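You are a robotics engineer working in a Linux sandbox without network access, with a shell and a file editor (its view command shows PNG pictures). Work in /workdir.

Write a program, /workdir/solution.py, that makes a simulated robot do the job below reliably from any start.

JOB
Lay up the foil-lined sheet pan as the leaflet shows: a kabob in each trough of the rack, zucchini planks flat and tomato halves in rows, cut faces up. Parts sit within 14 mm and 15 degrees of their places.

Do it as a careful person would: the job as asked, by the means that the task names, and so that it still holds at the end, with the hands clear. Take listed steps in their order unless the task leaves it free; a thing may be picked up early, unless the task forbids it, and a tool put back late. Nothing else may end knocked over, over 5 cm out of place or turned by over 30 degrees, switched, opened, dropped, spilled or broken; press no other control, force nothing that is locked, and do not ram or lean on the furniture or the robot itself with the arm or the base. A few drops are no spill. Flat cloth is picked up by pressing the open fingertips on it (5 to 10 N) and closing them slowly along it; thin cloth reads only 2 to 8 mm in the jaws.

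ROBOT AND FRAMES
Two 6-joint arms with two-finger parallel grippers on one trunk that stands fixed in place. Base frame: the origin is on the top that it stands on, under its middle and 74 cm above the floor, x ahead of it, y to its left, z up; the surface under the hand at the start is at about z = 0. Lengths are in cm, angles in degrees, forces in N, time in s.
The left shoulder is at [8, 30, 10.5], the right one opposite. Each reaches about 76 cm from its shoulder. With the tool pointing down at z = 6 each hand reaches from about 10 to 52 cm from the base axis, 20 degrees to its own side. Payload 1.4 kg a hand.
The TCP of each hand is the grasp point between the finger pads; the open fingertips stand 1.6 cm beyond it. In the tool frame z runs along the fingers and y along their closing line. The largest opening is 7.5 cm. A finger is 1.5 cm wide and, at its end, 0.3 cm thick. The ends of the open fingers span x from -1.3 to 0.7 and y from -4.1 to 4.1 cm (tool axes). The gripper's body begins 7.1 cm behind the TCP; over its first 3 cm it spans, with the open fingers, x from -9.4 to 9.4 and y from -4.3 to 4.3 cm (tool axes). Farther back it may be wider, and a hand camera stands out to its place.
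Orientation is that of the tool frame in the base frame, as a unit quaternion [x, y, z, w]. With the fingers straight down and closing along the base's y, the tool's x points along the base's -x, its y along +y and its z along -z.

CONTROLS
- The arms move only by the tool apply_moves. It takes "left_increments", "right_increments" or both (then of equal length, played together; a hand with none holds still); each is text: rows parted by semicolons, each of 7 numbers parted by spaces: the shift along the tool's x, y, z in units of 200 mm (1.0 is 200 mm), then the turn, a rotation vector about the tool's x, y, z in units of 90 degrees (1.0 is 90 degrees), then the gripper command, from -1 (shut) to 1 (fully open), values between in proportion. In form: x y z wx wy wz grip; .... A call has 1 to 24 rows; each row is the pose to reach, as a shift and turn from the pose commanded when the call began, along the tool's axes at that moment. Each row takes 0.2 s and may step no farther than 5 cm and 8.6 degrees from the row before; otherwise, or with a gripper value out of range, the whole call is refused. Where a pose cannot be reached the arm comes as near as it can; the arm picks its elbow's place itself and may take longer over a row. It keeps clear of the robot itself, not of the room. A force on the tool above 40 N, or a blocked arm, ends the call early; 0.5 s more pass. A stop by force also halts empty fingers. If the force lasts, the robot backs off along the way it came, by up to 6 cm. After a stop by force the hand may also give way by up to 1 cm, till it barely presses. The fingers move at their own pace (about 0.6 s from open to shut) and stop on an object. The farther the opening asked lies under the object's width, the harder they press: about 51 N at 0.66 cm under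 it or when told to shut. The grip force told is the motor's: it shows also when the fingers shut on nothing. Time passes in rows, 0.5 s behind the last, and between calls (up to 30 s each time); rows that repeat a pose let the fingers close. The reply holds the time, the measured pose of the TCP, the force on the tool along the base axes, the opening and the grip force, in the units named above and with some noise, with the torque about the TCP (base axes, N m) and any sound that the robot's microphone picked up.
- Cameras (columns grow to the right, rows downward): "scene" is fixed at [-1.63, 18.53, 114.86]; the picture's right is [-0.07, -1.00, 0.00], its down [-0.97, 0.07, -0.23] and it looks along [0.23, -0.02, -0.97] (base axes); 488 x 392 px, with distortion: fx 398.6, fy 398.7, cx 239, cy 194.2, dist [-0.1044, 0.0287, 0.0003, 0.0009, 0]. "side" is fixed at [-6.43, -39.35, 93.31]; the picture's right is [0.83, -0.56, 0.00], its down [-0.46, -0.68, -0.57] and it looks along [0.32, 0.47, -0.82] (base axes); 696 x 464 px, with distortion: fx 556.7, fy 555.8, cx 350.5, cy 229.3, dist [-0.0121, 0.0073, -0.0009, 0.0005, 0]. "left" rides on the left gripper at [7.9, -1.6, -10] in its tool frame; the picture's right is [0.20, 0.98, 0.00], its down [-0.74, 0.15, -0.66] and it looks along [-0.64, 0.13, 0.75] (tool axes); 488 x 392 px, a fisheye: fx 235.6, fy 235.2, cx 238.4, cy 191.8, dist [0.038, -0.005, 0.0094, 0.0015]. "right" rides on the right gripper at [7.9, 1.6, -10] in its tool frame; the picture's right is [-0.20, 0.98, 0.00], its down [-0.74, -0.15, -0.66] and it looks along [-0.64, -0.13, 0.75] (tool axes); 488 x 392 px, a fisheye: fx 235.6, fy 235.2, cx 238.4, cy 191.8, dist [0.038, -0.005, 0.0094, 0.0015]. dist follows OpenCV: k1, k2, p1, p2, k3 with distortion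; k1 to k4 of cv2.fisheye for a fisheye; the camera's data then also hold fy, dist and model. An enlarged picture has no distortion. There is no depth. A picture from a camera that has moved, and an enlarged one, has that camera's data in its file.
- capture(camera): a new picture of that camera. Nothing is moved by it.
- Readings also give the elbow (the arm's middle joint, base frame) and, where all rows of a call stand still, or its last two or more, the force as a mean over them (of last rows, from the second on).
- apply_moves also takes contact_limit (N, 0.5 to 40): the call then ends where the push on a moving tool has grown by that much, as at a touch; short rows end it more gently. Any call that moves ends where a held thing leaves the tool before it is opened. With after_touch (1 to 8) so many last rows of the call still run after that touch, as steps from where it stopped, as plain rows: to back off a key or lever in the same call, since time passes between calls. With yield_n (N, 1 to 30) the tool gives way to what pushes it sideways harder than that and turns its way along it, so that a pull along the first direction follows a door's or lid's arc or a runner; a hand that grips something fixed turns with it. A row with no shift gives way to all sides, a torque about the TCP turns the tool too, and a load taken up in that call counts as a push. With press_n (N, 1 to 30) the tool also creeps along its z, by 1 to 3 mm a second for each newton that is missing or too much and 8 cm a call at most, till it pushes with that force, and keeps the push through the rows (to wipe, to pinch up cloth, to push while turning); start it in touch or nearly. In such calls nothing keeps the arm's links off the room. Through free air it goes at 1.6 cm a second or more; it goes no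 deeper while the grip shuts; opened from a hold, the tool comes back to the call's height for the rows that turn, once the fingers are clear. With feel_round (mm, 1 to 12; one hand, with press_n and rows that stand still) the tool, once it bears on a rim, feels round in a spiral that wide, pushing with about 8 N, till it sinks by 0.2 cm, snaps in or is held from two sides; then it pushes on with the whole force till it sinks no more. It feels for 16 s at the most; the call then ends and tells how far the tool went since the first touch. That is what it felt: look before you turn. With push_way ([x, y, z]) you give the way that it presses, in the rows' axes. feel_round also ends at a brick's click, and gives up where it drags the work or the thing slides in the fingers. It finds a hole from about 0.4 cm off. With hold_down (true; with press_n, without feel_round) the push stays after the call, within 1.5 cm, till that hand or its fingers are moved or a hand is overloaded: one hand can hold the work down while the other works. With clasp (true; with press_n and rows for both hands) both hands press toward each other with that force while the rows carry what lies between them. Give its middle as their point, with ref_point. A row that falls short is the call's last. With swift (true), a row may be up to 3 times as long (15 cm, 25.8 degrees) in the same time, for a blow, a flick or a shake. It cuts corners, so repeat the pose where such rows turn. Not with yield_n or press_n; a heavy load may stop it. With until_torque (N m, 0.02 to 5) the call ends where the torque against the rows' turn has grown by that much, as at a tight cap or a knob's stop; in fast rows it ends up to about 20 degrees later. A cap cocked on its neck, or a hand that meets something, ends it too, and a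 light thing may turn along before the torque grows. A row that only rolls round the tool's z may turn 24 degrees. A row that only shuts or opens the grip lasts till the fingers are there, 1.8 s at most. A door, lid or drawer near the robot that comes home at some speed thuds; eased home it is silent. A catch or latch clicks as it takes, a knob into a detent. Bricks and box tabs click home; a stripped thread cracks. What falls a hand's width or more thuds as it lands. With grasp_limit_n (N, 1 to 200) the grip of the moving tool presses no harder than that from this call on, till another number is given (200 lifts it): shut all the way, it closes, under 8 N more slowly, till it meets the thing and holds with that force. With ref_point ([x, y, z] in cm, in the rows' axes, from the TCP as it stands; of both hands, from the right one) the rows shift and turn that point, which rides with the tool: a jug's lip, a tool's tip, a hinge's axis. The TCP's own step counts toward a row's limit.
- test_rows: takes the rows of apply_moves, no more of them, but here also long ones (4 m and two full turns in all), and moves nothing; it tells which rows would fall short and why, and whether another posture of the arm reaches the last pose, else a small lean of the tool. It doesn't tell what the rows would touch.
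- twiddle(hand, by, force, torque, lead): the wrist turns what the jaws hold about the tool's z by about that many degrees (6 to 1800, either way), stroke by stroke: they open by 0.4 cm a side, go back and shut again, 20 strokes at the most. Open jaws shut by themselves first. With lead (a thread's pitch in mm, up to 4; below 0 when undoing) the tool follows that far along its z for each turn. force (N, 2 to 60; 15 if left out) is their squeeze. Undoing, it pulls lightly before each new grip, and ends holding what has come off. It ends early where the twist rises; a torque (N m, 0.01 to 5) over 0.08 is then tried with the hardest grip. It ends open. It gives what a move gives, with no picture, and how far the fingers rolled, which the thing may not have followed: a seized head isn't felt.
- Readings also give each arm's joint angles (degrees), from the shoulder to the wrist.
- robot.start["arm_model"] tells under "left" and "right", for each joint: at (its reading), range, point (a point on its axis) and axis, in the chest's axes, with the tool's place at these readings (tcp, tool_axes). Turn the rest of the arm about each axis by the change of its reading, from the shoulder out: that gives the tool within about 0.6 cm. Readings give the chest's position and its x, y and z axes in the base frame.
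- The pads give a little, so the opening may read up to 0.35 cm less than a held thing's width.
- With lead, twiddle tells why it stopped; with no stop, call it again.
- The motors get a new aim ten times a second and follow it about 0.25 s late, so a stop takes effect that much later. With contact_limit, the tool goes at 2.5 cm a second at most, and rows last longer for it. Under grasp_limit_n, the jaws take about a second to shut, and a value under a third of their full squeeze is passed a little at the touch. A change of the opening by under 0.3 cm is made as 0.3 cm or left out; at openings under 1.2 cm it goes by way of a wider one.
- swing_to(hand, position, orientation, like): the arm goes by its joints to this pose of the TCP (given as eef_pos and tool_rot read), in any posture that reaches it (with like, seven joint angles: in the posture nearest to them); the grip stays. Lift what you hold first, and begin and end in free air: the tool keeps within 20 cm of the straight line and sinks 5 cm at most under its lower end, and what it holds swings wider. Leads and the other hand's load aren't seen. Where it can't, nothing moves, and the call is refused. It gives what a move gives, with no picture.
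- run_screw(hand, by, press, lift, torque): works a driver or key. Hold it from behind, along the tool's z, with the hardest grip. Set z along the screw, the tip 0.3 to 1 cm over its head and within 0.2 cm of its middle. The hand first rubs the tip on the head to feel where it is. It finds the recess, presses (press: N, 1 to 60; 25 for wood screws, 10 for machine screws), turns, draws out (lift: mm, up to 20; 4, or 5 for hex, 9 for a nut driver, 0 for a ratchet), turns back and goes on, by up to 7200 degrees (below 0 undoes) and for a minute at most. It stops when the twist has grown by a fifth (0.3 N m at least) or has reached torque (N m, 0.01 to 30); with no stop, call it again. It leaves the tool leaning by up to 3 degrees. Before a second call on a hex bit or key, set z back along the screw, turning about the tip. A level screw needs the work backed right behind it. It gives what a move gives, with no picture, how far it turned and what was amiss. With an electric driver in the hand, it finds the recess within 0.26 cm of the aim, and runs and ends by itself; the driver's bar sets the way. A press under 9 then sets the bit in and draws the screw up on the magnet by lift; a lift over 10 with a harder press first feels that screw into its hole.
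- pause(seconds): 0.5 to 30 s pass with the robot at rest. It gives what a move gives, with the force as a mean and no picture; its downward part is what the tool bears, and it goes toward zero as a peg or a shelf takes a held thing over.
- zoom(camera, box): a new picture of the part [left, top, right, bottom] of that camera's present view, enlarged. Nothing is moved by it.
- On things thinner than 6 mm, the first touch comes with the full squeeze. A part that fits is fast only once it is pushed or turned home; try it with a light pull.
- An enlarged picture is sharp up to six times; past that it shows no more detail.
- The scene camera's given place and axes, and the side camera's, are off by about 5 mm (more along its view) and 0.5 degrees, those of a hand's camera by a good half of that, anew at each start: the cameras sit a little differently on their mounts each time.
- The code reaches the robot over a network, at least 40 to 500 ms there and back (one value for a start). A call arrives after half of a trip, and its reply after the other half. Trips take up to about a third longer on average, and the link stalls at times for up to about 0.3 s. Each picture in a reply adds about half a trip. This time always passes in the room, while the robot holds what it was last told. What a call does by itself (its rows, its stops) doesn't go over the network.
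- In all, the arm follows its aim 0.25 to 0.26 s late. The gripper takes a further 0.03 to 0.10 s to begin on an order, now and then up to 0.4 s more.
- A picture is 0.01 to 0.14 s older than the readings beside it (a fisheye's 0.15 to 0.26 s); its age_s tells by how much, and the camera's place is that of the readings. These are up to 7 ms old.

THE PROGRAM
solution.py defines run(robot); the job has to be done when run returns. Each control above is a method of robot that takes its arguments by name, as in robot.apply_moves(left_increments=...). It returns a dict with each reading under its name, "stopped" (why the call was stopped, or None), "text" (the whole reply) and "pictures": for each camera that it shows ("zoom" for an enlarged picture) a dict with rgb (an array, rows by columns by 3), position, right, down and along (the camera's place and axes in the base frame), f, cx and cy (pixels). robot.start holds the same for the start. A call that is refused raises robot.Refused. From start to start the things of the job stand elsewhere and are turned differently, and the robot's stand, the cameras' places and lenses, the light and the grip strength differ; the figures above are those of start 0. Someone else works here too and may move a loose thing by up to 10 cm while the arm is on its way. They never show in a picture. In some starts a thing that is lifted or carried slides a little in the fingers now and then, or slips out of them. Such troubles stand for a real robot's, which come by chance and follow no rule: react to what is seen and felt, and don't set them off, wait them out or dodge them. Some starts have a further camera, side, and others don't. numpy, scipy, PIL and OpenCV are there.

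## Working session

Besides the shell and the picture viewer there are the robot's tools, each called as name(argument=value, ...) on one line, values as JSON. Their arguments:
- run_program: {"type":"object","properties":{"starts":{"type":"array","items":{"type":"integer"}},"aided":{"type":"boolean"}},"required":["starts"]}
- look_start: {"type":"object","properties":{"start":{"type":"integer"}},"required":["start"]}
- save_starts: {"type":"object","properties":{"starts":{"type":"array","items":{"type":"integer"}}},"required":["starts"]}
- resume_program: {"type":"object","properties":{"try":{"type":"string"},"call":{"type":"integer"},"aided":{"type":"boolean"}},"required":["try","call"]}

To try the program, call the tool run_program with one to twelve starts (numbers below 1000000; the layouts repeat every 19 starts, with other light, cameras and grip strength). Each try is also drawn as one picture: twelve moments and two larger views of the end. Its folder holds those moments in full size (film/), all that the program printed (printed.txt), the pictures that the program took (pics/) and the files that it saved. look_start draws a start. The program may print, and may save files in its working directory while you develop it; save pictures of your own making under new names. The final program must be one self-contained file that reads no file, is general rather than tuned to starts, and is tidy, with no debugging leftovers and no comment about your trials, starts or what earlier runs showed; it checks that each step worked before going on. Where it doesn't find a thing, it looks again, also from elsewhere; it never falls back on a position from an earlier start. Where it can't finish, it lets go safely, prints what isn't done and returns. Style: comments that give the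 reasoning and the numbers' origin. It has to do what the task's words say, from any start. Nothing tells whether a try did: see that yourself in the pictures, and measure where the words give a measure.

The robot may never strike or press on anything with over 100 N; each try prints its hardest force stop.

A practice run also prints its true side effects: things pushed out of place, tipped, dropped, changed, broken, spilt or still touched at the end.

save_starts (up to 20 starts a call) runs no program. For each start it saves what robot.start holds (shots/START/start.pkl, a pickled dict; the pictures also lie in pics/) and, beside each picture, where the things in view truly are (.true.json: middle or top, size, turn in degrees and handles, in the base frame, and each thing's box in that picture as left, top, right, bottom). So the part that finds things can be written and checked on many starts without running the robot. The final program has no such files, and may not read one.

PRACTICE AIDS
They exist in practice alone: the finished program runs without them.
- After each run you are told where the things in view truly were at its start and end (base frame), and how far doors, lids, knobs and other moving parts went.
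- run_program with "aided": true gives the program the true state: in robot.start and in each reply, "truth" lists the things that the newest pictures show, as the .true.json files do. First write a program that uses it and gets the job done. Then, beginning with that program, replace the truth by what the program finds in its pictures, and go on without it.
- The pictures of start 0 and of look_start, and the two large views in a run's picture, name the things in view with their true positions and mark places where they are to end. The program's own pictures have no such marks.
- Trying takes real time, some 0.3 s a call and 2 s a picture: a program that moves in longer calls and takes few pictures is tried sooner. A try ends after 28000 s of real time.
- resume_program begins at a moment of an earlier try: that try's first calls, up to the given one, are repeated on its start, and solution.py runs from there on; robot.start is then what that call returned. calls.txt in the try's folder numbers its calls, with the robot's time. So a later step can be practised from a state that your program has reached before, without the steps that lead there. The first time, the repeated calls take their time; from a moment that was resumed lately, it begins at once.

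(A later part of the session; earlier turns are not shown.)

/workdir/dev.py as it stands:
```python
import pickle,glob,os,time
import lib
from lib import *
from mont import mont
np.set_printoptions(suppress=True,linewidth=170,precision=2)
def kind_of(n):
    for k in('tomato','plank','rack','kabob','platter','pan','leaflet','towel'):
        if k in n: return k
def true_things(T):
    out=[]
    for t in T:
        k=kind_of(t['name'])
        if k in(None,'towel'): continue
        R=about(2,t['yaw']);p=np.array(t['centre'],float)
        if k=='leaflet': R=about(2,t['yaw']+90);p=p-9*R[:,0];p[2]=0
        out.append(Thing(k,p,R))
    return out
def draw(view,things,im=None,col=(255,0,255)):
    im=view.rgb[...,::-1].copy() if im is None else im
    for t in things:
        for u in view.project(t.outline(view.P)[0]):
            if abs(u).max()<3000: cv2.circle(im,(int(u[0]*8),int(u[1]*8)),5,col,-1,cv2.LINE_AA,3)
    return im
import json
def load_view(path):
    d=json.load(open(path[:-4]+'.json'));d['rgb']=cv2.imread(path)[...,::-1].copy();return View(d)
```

run_program(starts=[2019,2020,2021,2022,2023,2024,2025,2026,2027,2028])

```text
start 2019: the program ran to its end; ended at 844 s after 487 calls; force stops 0; side effects: none; picture: runs/088_start2019/film.png
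truly, at the start (base frame, cm): foil-lined sheet pan middle [38.6, -2.9, 1.2], turned 1.0 degrees; kabob rack middle [26.0, 34.9, 1.8], turned 144.0 degrees; shaped beef kabob middle [43.5, 47.0, 1.5], turned 124.0 degrees; zucchini plank middle [13.3, -4.8, 0.9], turned -83.0 degrees; shaped beef kabob middle [61.8, 32.9, 1.5], turned 70.0 degrees; zucchini plank middle [16.2, -28.3, 0.9], turned -115.0 degrees; shaped beef kabob middle [46.9, 26.8, 1.9], turned 2.0 degrees; zucchini plank middle [42.7, -29.2, 1.3], turned -88.0 degrees; shaped beef kabob middle [46.3, 21.4, 1.9], turned -2.0 degrees; zucchini plank middle [49.3, -28.4, 1.3], turned -95.0 degrees; tomato half middle [32.8, -39.5, 1.6], turned -94.0 degrees; tomato half middle [42.0, -52.8, 1.2], turned -136.0 degrees; tomato half middle [65.5, -31.0, 1.2], turned -125.0 degrees; meat platter middle [39.4, 29.5, 0.6], turned -90.0 degrees; vegetable platter middle [39.4, -33.5, 0.6], turned -90.0 degrees; checked tea towel middle [35.6, -64.0, 1.8], its own corners [[32.6, -56.0, 0.1], [26.8, -61.8, 1.8], [42.5, -74.5, 0.1], [49.5, -59.7, 0.1]], 33% lying open
truly, at the end (base frame, cm): foil-lined sheet pan middle [38.6, -2.9, 1.2], turned 1.0 degrees; kabob rack middle [38.4, 5.4, 1.7], turned 91.0 degrees; shaped beef kabob middle [35.9, 5.4, 2.9], turned -89.0 degrees; zucchini plank middle [36.2, -6.9, 1.3], turned -88.0 degrees; shaped beef kabob middle [31.1, 5.5, 2.9], turned 91.0 degrees; zucchini plank middle [31.1, -7.0, 1.3], turned -88.0 degrees; shaped beef kabob middle [45.6, 5.3, 2.8], turned -89.0 degrees; zucchini plank middle [46.2, -6.7, 1.3], turned -88.0 degrees; shaped beef kabob middle [40.8, 5.6, 2.9], turned -89.0 degrees; zucchini plank middle [41.0, -6.8, 1.3], turned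 -88.0 degrees; tomato half middle [45.0, -14.7, 1.6], turned -178.0 degrees; tomato half middle [38.5, -15.0, 1.6], turned -101.0 degrees; tomato half middle [32.3, -15.0, 1.6], turned -88.0 degrees
The pan is laid up as the leaflet shows.

start 2020: the program ran to its end; ended at 745 s after 451 calls; force stops 0; side effects: none; picture: runs/088_start2020/film.png
truly, at the start (base frame, cm): foil-lined sheet pan middle [38.1, -2.0, 1.2], turned 3.0 degrees; kabob rack middle [32.6, 29.5, 1.7], turned 0.0 degrees; shaped beef kabob middle [61.6, 33.5, 1.5], turned 79.0 degrees; zucchini plank middle [29.5, -29.2, 1.3], turned -86.0 degrees; shaped beef kabob middle [36.6, 46.1, 1.5], turned 13.0 degrees; zucchini plank middle [36.1, -28.4, 1.3], turned -93.0 degrees; shaped beef kabob middle [19.7, 11.6, 1.5], turned 115.0 degrees; zucchini plank middle [15.5, -20.9, 0.9], turned -26.0 degrees; shaped beef kabob middle [45.1, 23.1, 2.0], turned -82.0 degrees; zucchini plank middle [49.3, -28.4, 1.3], turned -95.0 degrees; tomato half middle [30.9, -39.5, 1.6], turned -90.0 degrees; tomato half middle [45.6, -37.3, 1.6], turned 89.0 degrees; tomato half middle [59.3, -38.4, 1.2], turned 167.0 degrees; meat platter middle [39.4, 29.5, 0.6], turned -90.0 degrees; vegetable platter middle [39.4, -33.5, 0.6], turned -90.0 degrees; checked tea towel middle [35.6, -64.0, 1.8], its own corners [[32.6, -56.0, 0.1], [26.8, -61.8, 1.8], [42.5, -74.5, 0.1], [49.5, -59.7, 0.1]], 33% lying open
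truly, at the end (base frame, cm): foil-lined sheet pan middle [38.1, -2.0, 1.2], turned 3.0 degrees; kabob rack middle [37.7, 6.5, 1.7], turned -87.0 degrees; shaped beef kabob middle [30.4, 6.3, 2.9], turned 93.0 degrees; zucchini plank middle [40.8, -5.6, 1.3], turned -87.0 degrees; shaped beef kabob middle [35.3, 6.5, 2.8], turned -87.0 degrees; zucchini plank middle [45.9, -5.4, 1.3], turned -86.0 degrees; shaped beef kabob middle [40.1, 6.6, 2.8], turned 93.0 degrees; zucchini plank middle [35.7, -5.8, 1.3], turned 94.0 degrees; shaped beef kabob middle [44.9, 7.0, 2.8], turned -87.0 degrees; zucchini plank middle [31.0, -6.1, 1.3], turned 94.0 degrees; tomato half middle [38.7, -14.0, 1.6], turned -126.0 degrees; tomato half middle [45.2, -13.6, 1.6], turned 173.0 degrees; tomato half middle [32.6, -14.2, 1.6], turned 179.0 degrees
The pan is laid up as the leaflet shows.

start 2021: the program ran to its end; ended at 1115 s after 577 calls; force stops 0; side effects: none; picture: runs/088_start2021/film.png
truly, at the start (base frame, cm): foil-lined sheet pan middle [39.7, 19.5, 1.2], turned -4.0 degrees; kabob rack middle [20.8, 50.4, 1.7], turned -1.0 degrees; shaped beef kabob middle [50.7, 68.2, 1.5], turned 112.0 degrees; zucchini plank middle [11.0, 1.9, 0.9], turned 78.0 degrees; shaped beef kabob middle [57.8, 54.0, 1.5], turned -68.0 degrees; zucchini plank middle [30.7, -8.6, 1.3], turned 118.0 degrees; shaped beef kabob middle [45.4, 50.2, 1.9], turned 11.0 degrees; zucchini plank middle [42.5, -18.9, 1.3], turned -175.0 degrees; shaped beef kabob middle [41.7, 65.7, 1.5], turned -173.0 degrees; zucchini plank middle [49.3, -8.4, 1.3], turned -95.0 degrees; tomato half middle [30.9, -19.5, 1.6], turned -90.0 degrees; tomato half middle [59.6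, -12.9, 1.2], turned 68.0 degrees; tomato half middle [44.4, -27.1, 1.3], turned -81.0 degrees; checked tea towel middle [35.6, -44.0, 1.8], its own corners [[32.6, -36.0, 0.1], [26.8, -41.8, 1.8], [42.5, -54.5, 0.1], [49.5, -39.7, 0.1]], 33% lying open; meat platter middle [37.5, 51.7, 0.6], turned -81.0 degrees; vegetable platter middle [39.4, -13.5, 0.6], turned -90.0 degrees
truly, at the end (base frame, cm): foil-lined sheet pan middle [39.7, 19.5, 1.2], turned -4.0 degrees; kabob rack middle [40.1, 28.2, 1.7], turned 86.0 degrees; shaped beef kabob middle [37.8, 28.2, 2.9], turned -94.0 degrees; zucchini plank middle [41.8, 15.8, 1.3], turned -95.0 degrees; shaped beef kabob middle [42.6, 28.0, 2.9], turned 86.0 degrees; zucchini plank middle [47.0, 15.1, 1.3], turned 87.0 degrees; shaped beef kabob middle [47.2, 27.8, 2.9], turned 86.0 degrees; zucchini plank middle [36.9, 16.2, 1.3], turned 85.0 degrees; shaped beef kabob middle [32.9, 28.6, 2.9], turned -94.0 degrees; zucchini plank middle [32.3, 16.2, 1.3], turned -93.0 degrees; tomato half middle [39.1, 7.6, 1.6], turned 66.0 degrees; tomato half middle [45.7, 7.3, 1.6], turned 93.0 degrees; tomato half middle [32.5, 7.9, 1.6], turned 162.0 degrees
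The kabob needs another try: the held thing left the tool.
The kabob needs another try: the force on the tool changed by as much as was asked.
The pan is laid up as the leaflet shows.

start 2022: the program ran to its end; ended at 863 s after 499 calls; force stops 0; side effects: none; picture: runs/088_start2022/film.png
truly, at the start (base frame, cm): foil-lined sheet pan middle [36.9, 17.2, 1.2], turned -3.0 degrees; kabob rack middle [32.6, 49.5, 1.7], turned 0.0 degrees; shaped beef kabob middle [52.8, 68.3, 1.5], turned -138.0 degrees; zucchini plank middle [15.0, 11.3, 0.9], turned 114.0 degrees; shaped beef kabob middle [47.2, 53.0, 1.9], turned 15.0 degrees; zucchini plank middle [41.4, -32.3, 0.9], turned -5.0 degrees; shaped beef kabob middle [46.9, 46.8, 1.9], turned 2.0 degrees; zucchini plank middle [42.7, -9.2, 1.3], turned -88.0 degrees; shaped beef kabob middle [60.9, 51.5, 1.5], turned -84.0 degrees; zucchini plank middle [49.3, -8.4, 1.3], turned -95.0 degrees; tomato half middle [13.7, -2.7, 1.2], turned -66.0 degrees; tomato half middle [60.7, -8.5, 1.2], turned 53.0 degrees; tomato half middle [35.2, -11.3, 1.6], turned -24.0 degrees; checked tea towel middle [35.6, -44.0, 1.8], its own corners [[32.6, -36.0, 0.1], [26.8, -41.8, 1.8], [42.5, -54.5, 0.1], [49.5, -39.7, 0.1]], 33% lying open; vegetable platter middle [39.4, -13.5, 0.6], turned -90.0 degrees; meat platter middle [39.4, 49.5, 0.6], turned -90.0 degrees
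truly, at the end (base frame, cm): foil-lined sheet pan middle [36.9, 17.2, 1.2], turned -3.0 degrees; kabob rack middle [37.5, 25.8, 1.7], turned 87.0 degrees; shaped beef kabob middle [35.1, 25.8, 2.8], turned 87.0 degrees; zucchini plank middle [44.3, 12.9, 1.3], turned 87.0 degrees; shaped beef kabob middle [39.9, 25.7, 2.9], turned 87.0 degrees; zucchini plank middle [29.4, 13.6, 1.3], turned 87.0 degrees; shaped beef kabob middle [44.7, 25.3, 2.8], turned 87.0 degrees; zucchini plank middle [39.3, 13.2, 1.3], turned -92.0 degrees; shaped beef kabob middle [30.4, 26.1, 2.9], turned 87.0 degrees; zucchini plank middle [34.4, 13.3, 1.3], turned -92.0 degrees; tomato half middle [36.5, 5.1, 1.6], turned 42.0 degrees; tomato half middle [30.2, 5.7, 1.6], turned 43.0 degrees; tomato half middle [43.0, 5.1, 1.6], turned -154.0 degrees
The kabob needs another try: the force on the tool changed by as much as was asked.
The pan is laid up as the leaflet shows.

start 2023: the program ran to its end; ended at 907 s after 441 calls; force stops 0; side effects: none; picture: runs/088_start2023/film.png
truly, at the start (base frame, cm): foil-lined sheet pan middle [37.4, 3.0, 1.2], turned 0.0 degrees; kabob rack middle [25.1, 34.3, 1.8], turned 5.0 degrees; shaped beef kabob middle [59.8, 35.8, 1.5], turned -19.0 degrees; zucchini plank middle [13.4, -2.8, 0.9], turned -67.0 degrees; shaped beef kabob middle [39.3, 42.3, 1.9], turned -153.0 degrees; zucchini plank middle [36.1, -23.4, 1.3], turned -93.0 degrees; shaped beef kabob middle [44.2, 36.6, 1.9], turned 19.0 degrees; zucchini plank middle [42.7, -24.2, 1.3], turned -88.0 degrees; shaped beef kabob middle [42.4, 29.5, 1.9], turned -150.0 degrees; zucchini plank middle [49.3, -23.4, 1.3], turned -95.0 degrees; tomato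 half middle [35.7, -34.6, 1.6], turned -126.0 degrees; tomato half middle [61.1, -21.6, 1.2], turned 54.0 degrees; tomato half middle [51.5, -37.6, 1.6], turned -174.0 degrees; vegetable platter middle [39.4, -28.5, 0.6], turned -90.0 degrees; meat platter middle [36.2, 37.0, 0.6], turned -73.0 degrees; checked tea towel middle [35.6, -59.0, 1.8], its own corners [[32.6, -51.0, 0.1], [26.8, -56.8, 1.8], [42.5, -69.5, 0.1], [49.5, -54.7, 0.1]], 33% lying open
truly, at the end (base frame, cm): foil-lined sheet pan middle [37.4, 3.0, 1.2], turned 0.0 degrees; kabob rack middle [37.4, 11.4, 1.7], turned -90.0 degrees; shaped beef kabob middle [30.2, 11.3, 2.9], turned -90.0 degrees; zucchini plank middle [35.1, -0.7, 1.3], turned -90.0 degrees; shaped beef kabob middle [35.0, 11.4, 2.9], turned 90.0 degrees; zucchini plank middle [40.0, -0.6, 1.3], turned -89.0 degrees; shaped beef kabob middle [44.6, 11.3, 2.8], turned 90.0 degrees; zucchini plank middle [44.9, -0.7, 1.3], turned -89.0 degrees; shaped beef kabob middle [39.9, 11.5, 2.9], turned 90.0 degrees; zucchini plank middle [30.1, -0.7, 1.3], turned 90.0 degrees; tomato half middle [43.9, -8.6, 1.6], turned 7.0 degrees; tomato half middle [31.3, -8.6, 1.6], turned 92.0 degrees; tomato half middle [37.4, -8.6, 1.6], turned -162.0 degrees
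The pan is laid up as the leaflet shows.

start 2024: the program ran to its end; ended at 762 s after 467 calls; force stops 0; side effects: none; picture: runs/088_start2024/film.png
truly, at the start (base frame, cm): foil-lined sheet pan middle [33.2, -2.6, 1.2], turned 3.0 degrees; kabob rack middle [21.6, 27.6, 1.8], turned 24.0 degrees; shaped beef kabob middle [60.7, 25.3, 1.5], turned 104.0 degrees; zucchini plank middle [23.9, -30.3, 1.3], turned -76.0 degrees; shaped beef kabob middle [41.3, 32.2, 1.9], turned -2.0 degrees; zucchini plank middle [35.8, -25.8, 1.3], turned 163.0 degrees; shaped beef kabob middle [41.9, 26.8, 1.9], turned 2.0 degrees; zucchini plank middle [36.7, -40.1, 1.3], turned 37.0 degrees; shaped beef kabob middle [47.0, 47.3, 1.5], turned 120.0 degrees; zucchini plank middle [44.3, -28.4, 1.3], turned -95.0 degrees; tomato half middle [25.9, -39.5, 1.6], turned -90.0 degrees; tomato half middle [6.9, -15.1, 1.2], turned -81.0 degrees; tomato half middle [12.0, -44.4, 1.2], turned 80.0 degrees; meat platter middle [34.4, 29.5, 0.6], turned -90.0 degrees; vegetable platter middle [34.4, -33.5, 0.6], turned -90.0 degrees; leaflet middle [60.7, -5.3, 13.3], turned -92.0 degrees
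truly, at the end (base frame, cm): foil-lined sheet pan middle [33.2, -2.6, 1.2], turned 3.0 degrees; kabob rack middle [33.0, 5.8, 1.7], turned -87.0 degrees; shaped beef kabob middle [25.8, 5.7, 2.9], turned -87.0 degrees; zucchini plank middle [31.0, -6.6, 1.3], turned -87.0 degrees; shaped beef kabob middle [35.4, 6.1, 2.9], turned -87.0 degrees; zucchini plank middle [35.9, -6.3, 1.3], turned -86.0 degrees; shaped beef kabob middle [40.2, 6.2, 2.8], turned -87.0 degrees; zucchini plank middle [26.0, -6.9, 1.3], turned 93.0 degrees; shaped beef kabob middle [30.6, 5.7, 2.8], turned -87.0 degrees; zucchini plank middle [41.0, -6.0, 1.3], turned -87.0 degrees; tomato half middle [40.4, -14.4, 1.6], turned -90.0 degrees; tomato half middle [33.9, -14.6, 1.6], turned -70.0 degrees; tomato half middle [27.4, -15.0, 1.6], turned -124.0 degrees
The kabob needs another try: it is not where it was seen.
The pan is laid up as the leaflet shows.

start 2025: the program ran to its end; ended at 733 s after 454 calls; force stops 0; side effects: none; picture: runs/088_start2025/film.png
truly, at the start (base frame, cm): foil-lined sheet pan middle [29.4, 8.3, 1.2], turned 3.0 degrees; kabob rack middle [21.3, 40.8, 1.7], turned 2.0 degrees; shaped beef kabob middle [49.4, 40.1, 1.5], turned 94.0 degrees; zucchini plank middle [20.3, -38.3, 0.9], turned 9.0 degrees; shaped beef kabob middle [34.9, 44.0, 1.9], turned 0.0 degrees; zucchini plank middle [8.9, -12.3, 0.9], turned -1.0 degrees; shaped beef kabob middle [35.7, 38.7, 1.9], turned 4.0 degrees; zucchini plank middle [31.4, -17.9, 1.3], turned -90.0 degrees; shaped beef kabob middle [35.4, 33.2, 1.9], turned 0.0 degrees; zucchini plank middle [38.0, -17.3, 1.3], turned -97.0 degrees; tomato half middle [24.3, -26.1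, 1.6], turned 174.0 degrees; tomato half middle [49.1, -28.1, 1.2], turned 18.0 degrees; tomato half middle [39.1, -26.5, 1.6], turned -15.0 degrees; vegetable platter middle [27.9, -22.1, 0.6], turned -92.0 degrees; meat platter middle [28.1, 41.1, 0.6], turned -88.0 degrees; leaflet middle [55.3, 10.4, 13.3], turned -89.0 degrees
truly, at the end (base frame, cm): foil-lined sheet pan middle [29.4, 8.3, 1.2], turned 3.0 degrees; kabob rack middle [29.1, 16.7, 1.7], turned -87.0 degrees; shaped beef kabob middle [21.9, 16.6, 2.9], turned -87.0 degrees; zucchini plank middle [22.3, 4.4, 1.3], turned 93.0 degrees; shaped beef kabob middle [26.6, 16.7, 2.9], turned -87.0 degrees; zucchini plank middle [32.3, 4.7, 1.3], turned -86.0 degrees; shaped beef kabob middle [36.3, 17.0, 2.8], turned -87.0 degrees; zucchini plank middle [37.3, 5.5, 1.3], turned -86.0 degrees; shaped beef kabob middle [31.6, 16.8, 2.9], turned -87.0 degrees; zucchini plank middle [27.3, 4.8, 1.3], turned -86.0 degrees; tomato half middle [30.1, -3.4, 1.6], turned 174.0 degrees; tomato half middle [23.6, -3.5, 1.6], turned -6.0 degrees; tomato half middle [36.3, -3.1, 1.6], turned -14.0 degrees; checked tea towel middle [25.6, -54.0, 1.8], its own corners [[22.6, -46.0, 0.1], [16.8, -51.8, 1.8], [32.5, -64.5, 0.1], [39.5, -49.7, 0.1]], 33% lying open
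The pan is laid up as the leaflet shows.

start 2026: the program ran to its end; ended at 855 s after 536 calls; force stops 0; side effects: none; picture: runs/088_start2026/film.png
truly, at the start (base frame, cm): foil-lined sheet pan middle [40.2, 15.3, 1.2], turned 3.0 degrees; kabob rack middle [30.2, 46.9, 1.7], turned -4.0 degrees; shaped beef kabob middle [61.6, 50.8, 1.5], turned 126.0 degrees; zucchini plank middle [28.0, -15.1, 1.3], turned -83.0 degrees; shaped beef kabob middle [44.1, 48.5, 1.9], turned -6.0 degrees; zucchini plank middle [34.6, -13.9, 1.3], turned -90.0 degrees; shaped beef kabob middle [56.0, 39.1, 1.7], turned 164.0 degrees; zucchini plank middle [41.2, -14.4, 1.3], turned -85.0 degrees; shaped beef kabob middle [43.3, 37.7, 1.9], turned -6.0 degrees; zucchini plank middle [47.7, -13.2, 1.3], turned -92.0 degrees; tomato half middle [37.1, -25.8, 1.6], turned -40.0 degrees; tomato half middle [50.6, -26.8, 1.6], turned -78.0 degrees; tomato half middle [59.8, -17.6, 1.2], turned -157.0 degrees; meat platter middle [37.0, 46.3, 0.6], turned -94.0 degrees; vegetable platter middle [38.1, -18.8, 0.6], turned -87.0 degrees; checked tea towel middle [35.6, -49.0, 1.8], its own corners [[32.6, -41.0, 0.1], [26.8, -46.8, 1.8], [42.5, -59.5, 0.1], [49.5, -44.7, 0.1]], 33% lying open
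truly, at the end (base frame, cm): foil-lined sheet pan middle [40.2, 15.3, 1.2], turned 3.0 degrees; kabob rack middle [40.1, 23.9, 1.7], turned 93.0 degrees; shaped beef kabob middle [32.8, 23.5, 2.9], turned 93.0 degrees; zucchini plank middle [38.0, 11.4, 1.3], turned -87.0 degrees; shaped beef kabob middle [47.3, 24.2, 2.9], turned 93.0 degrees; zucchini plank middle [48.0, 11.9, 1.3], turned -88.0 degrees; shaped beef kabob middle [37.7, 23.6, 2.8], turned 93.0 degrees; zucchini plank middle [42.9, 11.7, 1.3], turned -87.0 degrees; shaped beef kabob middle [42.4, 23.9, 2.9], turned 93.0 degrees; zucchini plank middle [33.3, 11.5, 1.3], turned -86.0 degrees; tomato half middle [40.7, 3.5, 1.6], turned 69.0 degrees; tomato half middle [34.8, 2.9, 1.6], turned -18.0 degrees; tomato half middle [47.6, 4.0, 1.6], turned -133.0 degrees
The kabob needs another try: the held thing left the tool.
The tomato needs another try: a finger has caught on something.
The pan is laid up as the leaflet shows.

start 2027: the program ran to its end; ended at 736 s after 452 calls; force stops 0; side effects: none; picture: runs/088_start2027/film.png
truly, at the start (base frame, cm): foil-lined sheet pan middle [38.2, 17.8, 1.2], turned 2.0 degrees; kabob rack middle [25.0, 47.6, 1.8], turned 25.0 degrees; shaped beef kabob middle [47.1, 56.3, 1.9], turned 148.0 degrees; zucchini plank middle [17.8, 11.2, 0.9], turned 89.0 degrees; shaped beef kabob middle [61.5, 52.1, 1.5], turned 45.0 degrees; zucchini plank middle [36.1, -8.4, 1.3], turned -93.0 degrees; shaped beef kabob middle [36.9, 69.9, 1.5], turned 155.0 degrees; zucchini plank middle [46.9, -19.1, 1.3], turned 179.0 degrees; shaped beef kabob middle [48.3, 42.0, 1.9], turned -6.0 degrees; zucchini plank middle [49.3,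 -8.4, 1.3], turned -95.0 degrees; tomato half middle [16.2, 0.8, 1.2], turned -113.0 degrees; tomato half middle [27.4, -14.5, 1.6], turned 56.0 degrees; tomato half middle [57.8, -12.7, 1.2], turned -11.0 degrees; checked tea towel middle [35.6, -44.0, 1.8], its own corners [[32.6, -36.0, 0.1], [26.8, -41.8, 1.8], [42.5, -54.5, 0.1], [49.5, -39.7, 0.1]], 33% lying open; vegetable platter middle [39.4, -13.5, 0.6], turned -90.0 degrees; meat platter middle [39.4, 49.5, 0.6], turned -90.0 degrees
truly, at the end (base frame, cm): foil-lined sheet pan middle [38.2, 17.8, 1.2], turned 2.0 degrees; kabob rack middle [38.1, 26.5, 1.7], turned 92.0 degrees; shaped beef kabob middle [40.5, 26.6, 2.8], turned 92.0 degrees; zucchini plank middle [45.8, 14.0, 1.3], turned 92.0 degrees; shaped beef kabob middle [31.0, 26.1, 2.9], turned -88.0 degrees; zucchini plank middle [41.0, 14.0, 1.3], turned -88.0 degrees; shaped beef kabob middle [35.6, 26.4, 2.9], turned 92.0 degrees; zucchini plank middle [36.0, 14.1, 1.3], turned -88.0 degrees; shaped beef kabob middle [45.3, 26.9, 2.9], turned -88.0 degrees; zucchini plank middle [31.2, 13.9, 1.3], turned -87.0 degrees; tomato half middle [45.2, 6.0, 1.6], turned -161.0 degrees; tomato half middle [38.8, 5.9, 1.6], turned -149.0 degrees; tomato half middle [32.6, 5.9, 1.6], turned -22.0 degrees
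The pan is laid up as the leaflet shows.

start 2028: the program ran to its end; ended at 947 s after 503 calls; force stops 0; side effects: none; picture: runs/088_start2028/film.png
truly, at the start (base frame, cm): foil-lined sheet pan middle [37.6, 8.1, 1.2], turned 6.0 degrees; kabob rack middle [31.6, 39.2, 1.7], turned 1.0 degrees; shaped beef kabob middle [41.4, 62.8, 1.5], turned -58.0 degrees; zucchini plank middle [13.5, 1.7, 0.9], turned -101.0 degrees; shaped beef kabob middle [45.3, 42.1, 1.9], turned -1.0 degrees; zucchini plank middle [36.1, -18.4, 1.3], turned -93.0 degrees; shaped beef kabob middle [46.0, 36.7, 1.9], turned 3.0 degrees; zucchini plank middle [42.7, -19.2, 1.3], turned -88.0 degrees; shaped beef kabob middle [63.1, 39.7, 1.5], turned -120.0 degrees; zucchini plank middle [49.3, -18.4, 1.3], turned -95.0 degrees; tomato half middle [30.9, -29.5, 1.6], turned -90.0 degrees; tomato half middle [62.9, -20.8, 1.2], turned 15.0 degrees; tomato half middle [59.9, -36.0, 1.2], turned 34.0 degrees; vegetable platter middle [39.4, -23.5, 0.6], turned -90.0 degrees; meat platter middle [38.4, 39.3, 0.6], turned -89.0 degrees; checked tea towel middle [35.6, -54.0, 1.8], its own corners [[32.6, -46.0, 0.1], [26.8, -51.8, 1.8], [42.5, -64.5, 0.1], [49.5, -49.7, 0.1]], 33% lying open
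truly, at the end (base frame, cm): foil-lined sheet pan middle [37.6, 8.1, 1.2], turned 6.0 degrees; kabob rack middle [36.7, 16.5, 1.7], turned -83.0 degrees; shaped beef kabob middle [34.4, 16.1, 2.8], turned -83.0 degrees; zucchini plank middle [35.6, 4.3, 1.3], turned -83.0 degrees; shaped beef kabob middle [39.0, 16.7, 2.9], turned -83.0 degrees; zucchini plank middle [40.6, 5.0, 1.3], turned -83.0 degrees; shaped beef kabob middle [43.9, 17.3, 2.9], turned -83.0 degrees; zucchini plank middle [45.5, 5.1, 1.3], turned -84.0 degrees; shaped beef kabob middle [29.7, 15.6, 2.9], turned 97.0 degrees; zucchini plank middle [30.8, 3.8, 1.3], turned -83.0 degrees; tomato half middle [45.5, -2.9, 1.6], turned 5.0 degrees; tomato half middle [39.3, -3.6, 1.6], turned 7.0 degrees; tomato half middle [32.7, -4.3, 1.6], turned 33.0 degrees
The plank needs another try: the held thing left the tool.
The pan is laid up as the leaflet shows.
```

```bash
cd /workdir && ls && cat ends.py && ls runs | tail -15 && cmp solution.py final_v3.py && echo same
```

```text
a1.py
a2.py
a3.py
a4.py
a5.py
a6.py
a7.py
b1.py
b2.py
b3.py
blind.py
build.py
c1.py
c10.py
c11.py
c2.py
c3.py
c4.py
c5.py
c6.py
c7.py
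c8.py
c9.py
cam.py
cams.py
d1.py
d1.txt
d2.py
d2.txt
d3.py
d3.txt
dev.py
ds.py
e1.py
e10.py
e11.py
e12.py
e13.py
e14.py
e15.py
e16.py
e2.py
e3.py
e4.py
e5.py
e6.py
e7.py
e8.py
e9.py
ends.py
ends080.png
ev.py
eyes.pkl
fin.py
final_v1.py
final_v2.py
final_v3.py
g1.py
g10.py
g11.py
g12.py
g13.py
g14.py
g2.py
g3.py
g4.py
g5.py
g6.py
g7.py
g8.py
g9.py
glare.pkl
k1.py
k2.py
k3.py
k4.py
k5.py
kin.py
l1.py
l2.py
l3.py
l4.py
leaf.pkl
lib.py
lib_green.py
lib_old.py
lib_oldred.py
log.txt
m.png
m1.py
m2.png
m2.py
m3.py
m4.py
m5.py
m6.py
mont.py
nohome.pkl
o1.py
o1.txt
o2.py
o2.txt
o3.py
o4.py
o5.py
o6.py
o7.py
o8.py
o9.py
old2.py
p1.py
p2.py
p3.py
p4.py
p5.py
p6.py
pandata.pkl
pics
poses.pkl
probe.py
q1.py
q2.py
q3.py
r1.py
r2.py
r3.py
r4.py
r5.py
r6.py
r7.py
reachX.pkl
rect_leaf.py
rp.py
runs
s1.py
s2.py
s3.py
s4.py
s5.py
s6.py
s7.py
shim.py
shots
solution.py
src
src_058
src_064
src_077
src_v2
st.sh
start0
sub.py
t079.txt
t080.txt
t1.py
t2.py
t3.py
t4.py
tl.py
truth.py
v
vis.py
x1.py
"""top view of the pan from each run's last survey pictures: python3 ends.py NNN"""
from dev import *
import sys
ims=[]
for line in open(f't{sys.argv[1]}.txt'):
    name,pan=line.split('|')[:2];c=np.array(list(map(float,pan.split()))[:2])
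    fs=sorted(glob.glob(f'runs/{sys.argv[1]}_start{name}/pics/*_zoom.png'),key=lambda f:int(os.path.basename(f).split('_')[0]))[-7:]
    V=[load_view(f) for f in fs];ch=Chart(.11,c-(15,20),c+(15,20))
    for v in V:
        for i,k in enumerate('bgr'): v.maps[k]=v.rgb[...,2-i].astype(np.float32)
    m=ch.mosaic(V,'bgr',2)[0];im=np.dstack([m[k] for k in 'bgr']).astype(np.uint8)[::-1,::-1][:272,:362].copy()
    cv2.putText(im,name,(4,14),0,.5,(0,255,255),2);ims.append(im)
while len(ims)%3: ims.append(0*ims[0])
cv2.imwrite('m.png',np.vstack([np.hstack(ims[i:i+3]) for i in range(0,len(ims),3)]))
083_start243
084_start1176
085_start1176
086_start2010
087_start2010
088_start2019
088_start2020
088_start2021
088_start2022
088_start2023
088_start2024
088_start2025
088_start2026
088_start2027
088_start2028
same
```

```bash
cd /workdir && cat > t088.txt <<E
2019|38.6 -2.9 1
2020|38.1 -2.0 3
2021|39.7 19.5 -4
2022|36.9 17.2 -3
2023|37.4 3.0 0
2024|33.2 -2.6 3
2025|29.4 8.3 3
2026|40.2 15.3 3
2027|38.2 17.8 2
2028|37.6 8.1 6
E
python3 ends.py 088; ls runs/088_start2019; cat fin.py
```

```text
calls.txt
film
film.png
pics
printed.txt
solution.py
"""true end poses (copied from the run replies) against the leaflet's places"""
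import numpy as np,sys
NOM={'r':[(0,8.5)],'k':[(x,8.5) for x in (7.15,2.38,-2.38,-7.15)],'p':[(x,-3.65) for x in (7.4,2.47,-2.47,-7.4)],'t':[(x,-11.85) for x in (6.53,0,-6.53)]}
for line in open(sys.argv[1]):
    name,pan,*groups=line.split('|');px,py,a=map(float,pan.split());c,s=np.cos(np.radians(a)),np.sin(np.radians(a));o=[]
    for k,g in zip('rkpt',groups):
        P=np.array([list(map(float,t.split())) for t in g.split(',')]);L=(P[:,:2]-[px,py])@np.array([[c,-s],[s,c]])
        D=np.linalg.norm(L[:,None]-np.array(NOM[k]),axis=2);assert len(set(D.argmin(1)))==len(NOM[k])==len(P)
        o.append('%s %.1fmm'%(k,10*D.min(1).max())+('' if k=='t' else ' %d°'%np.abs((P[:,2]-a)%180-90).max()))
    print(name,*o,sep='  ')
```

View /workdir/m.png

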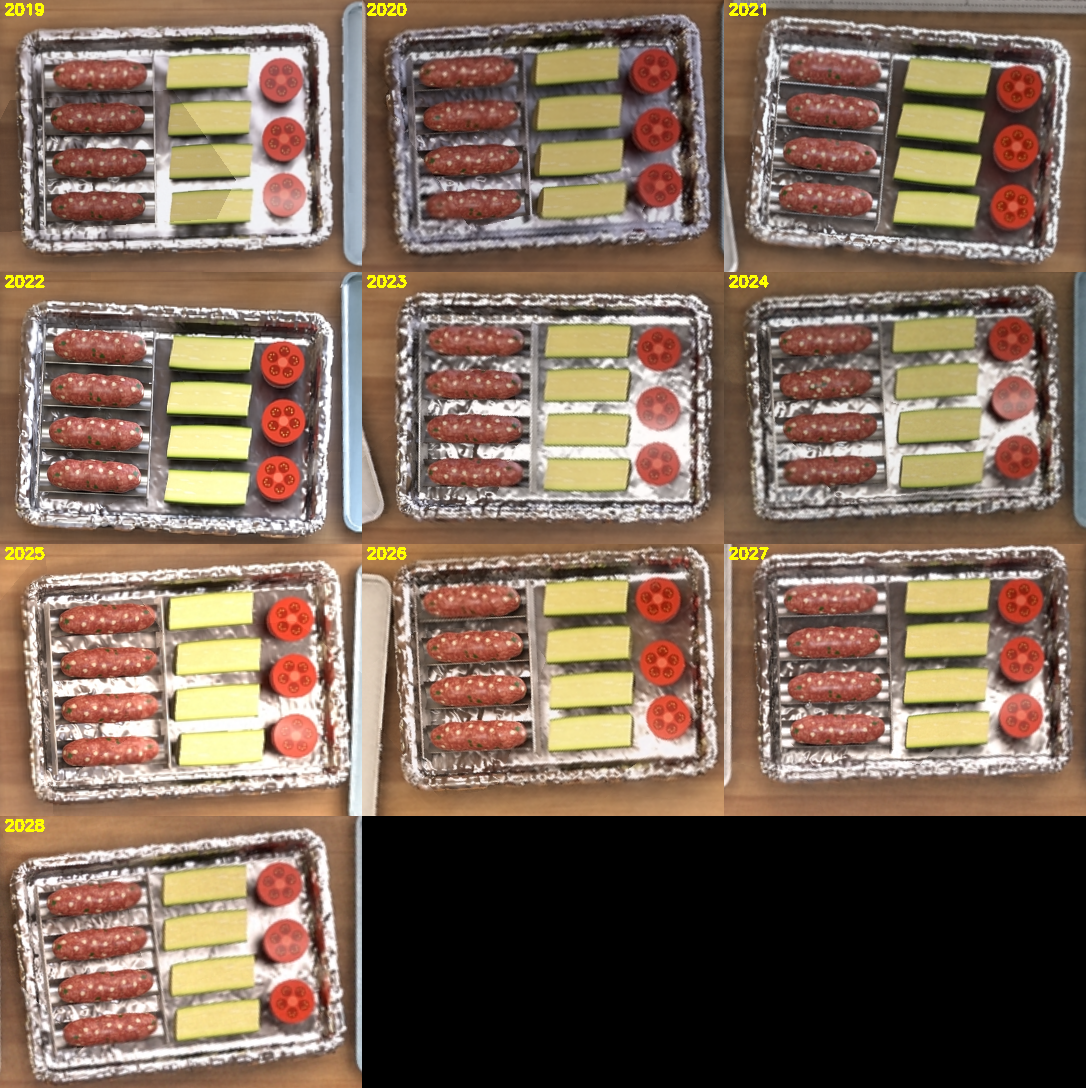

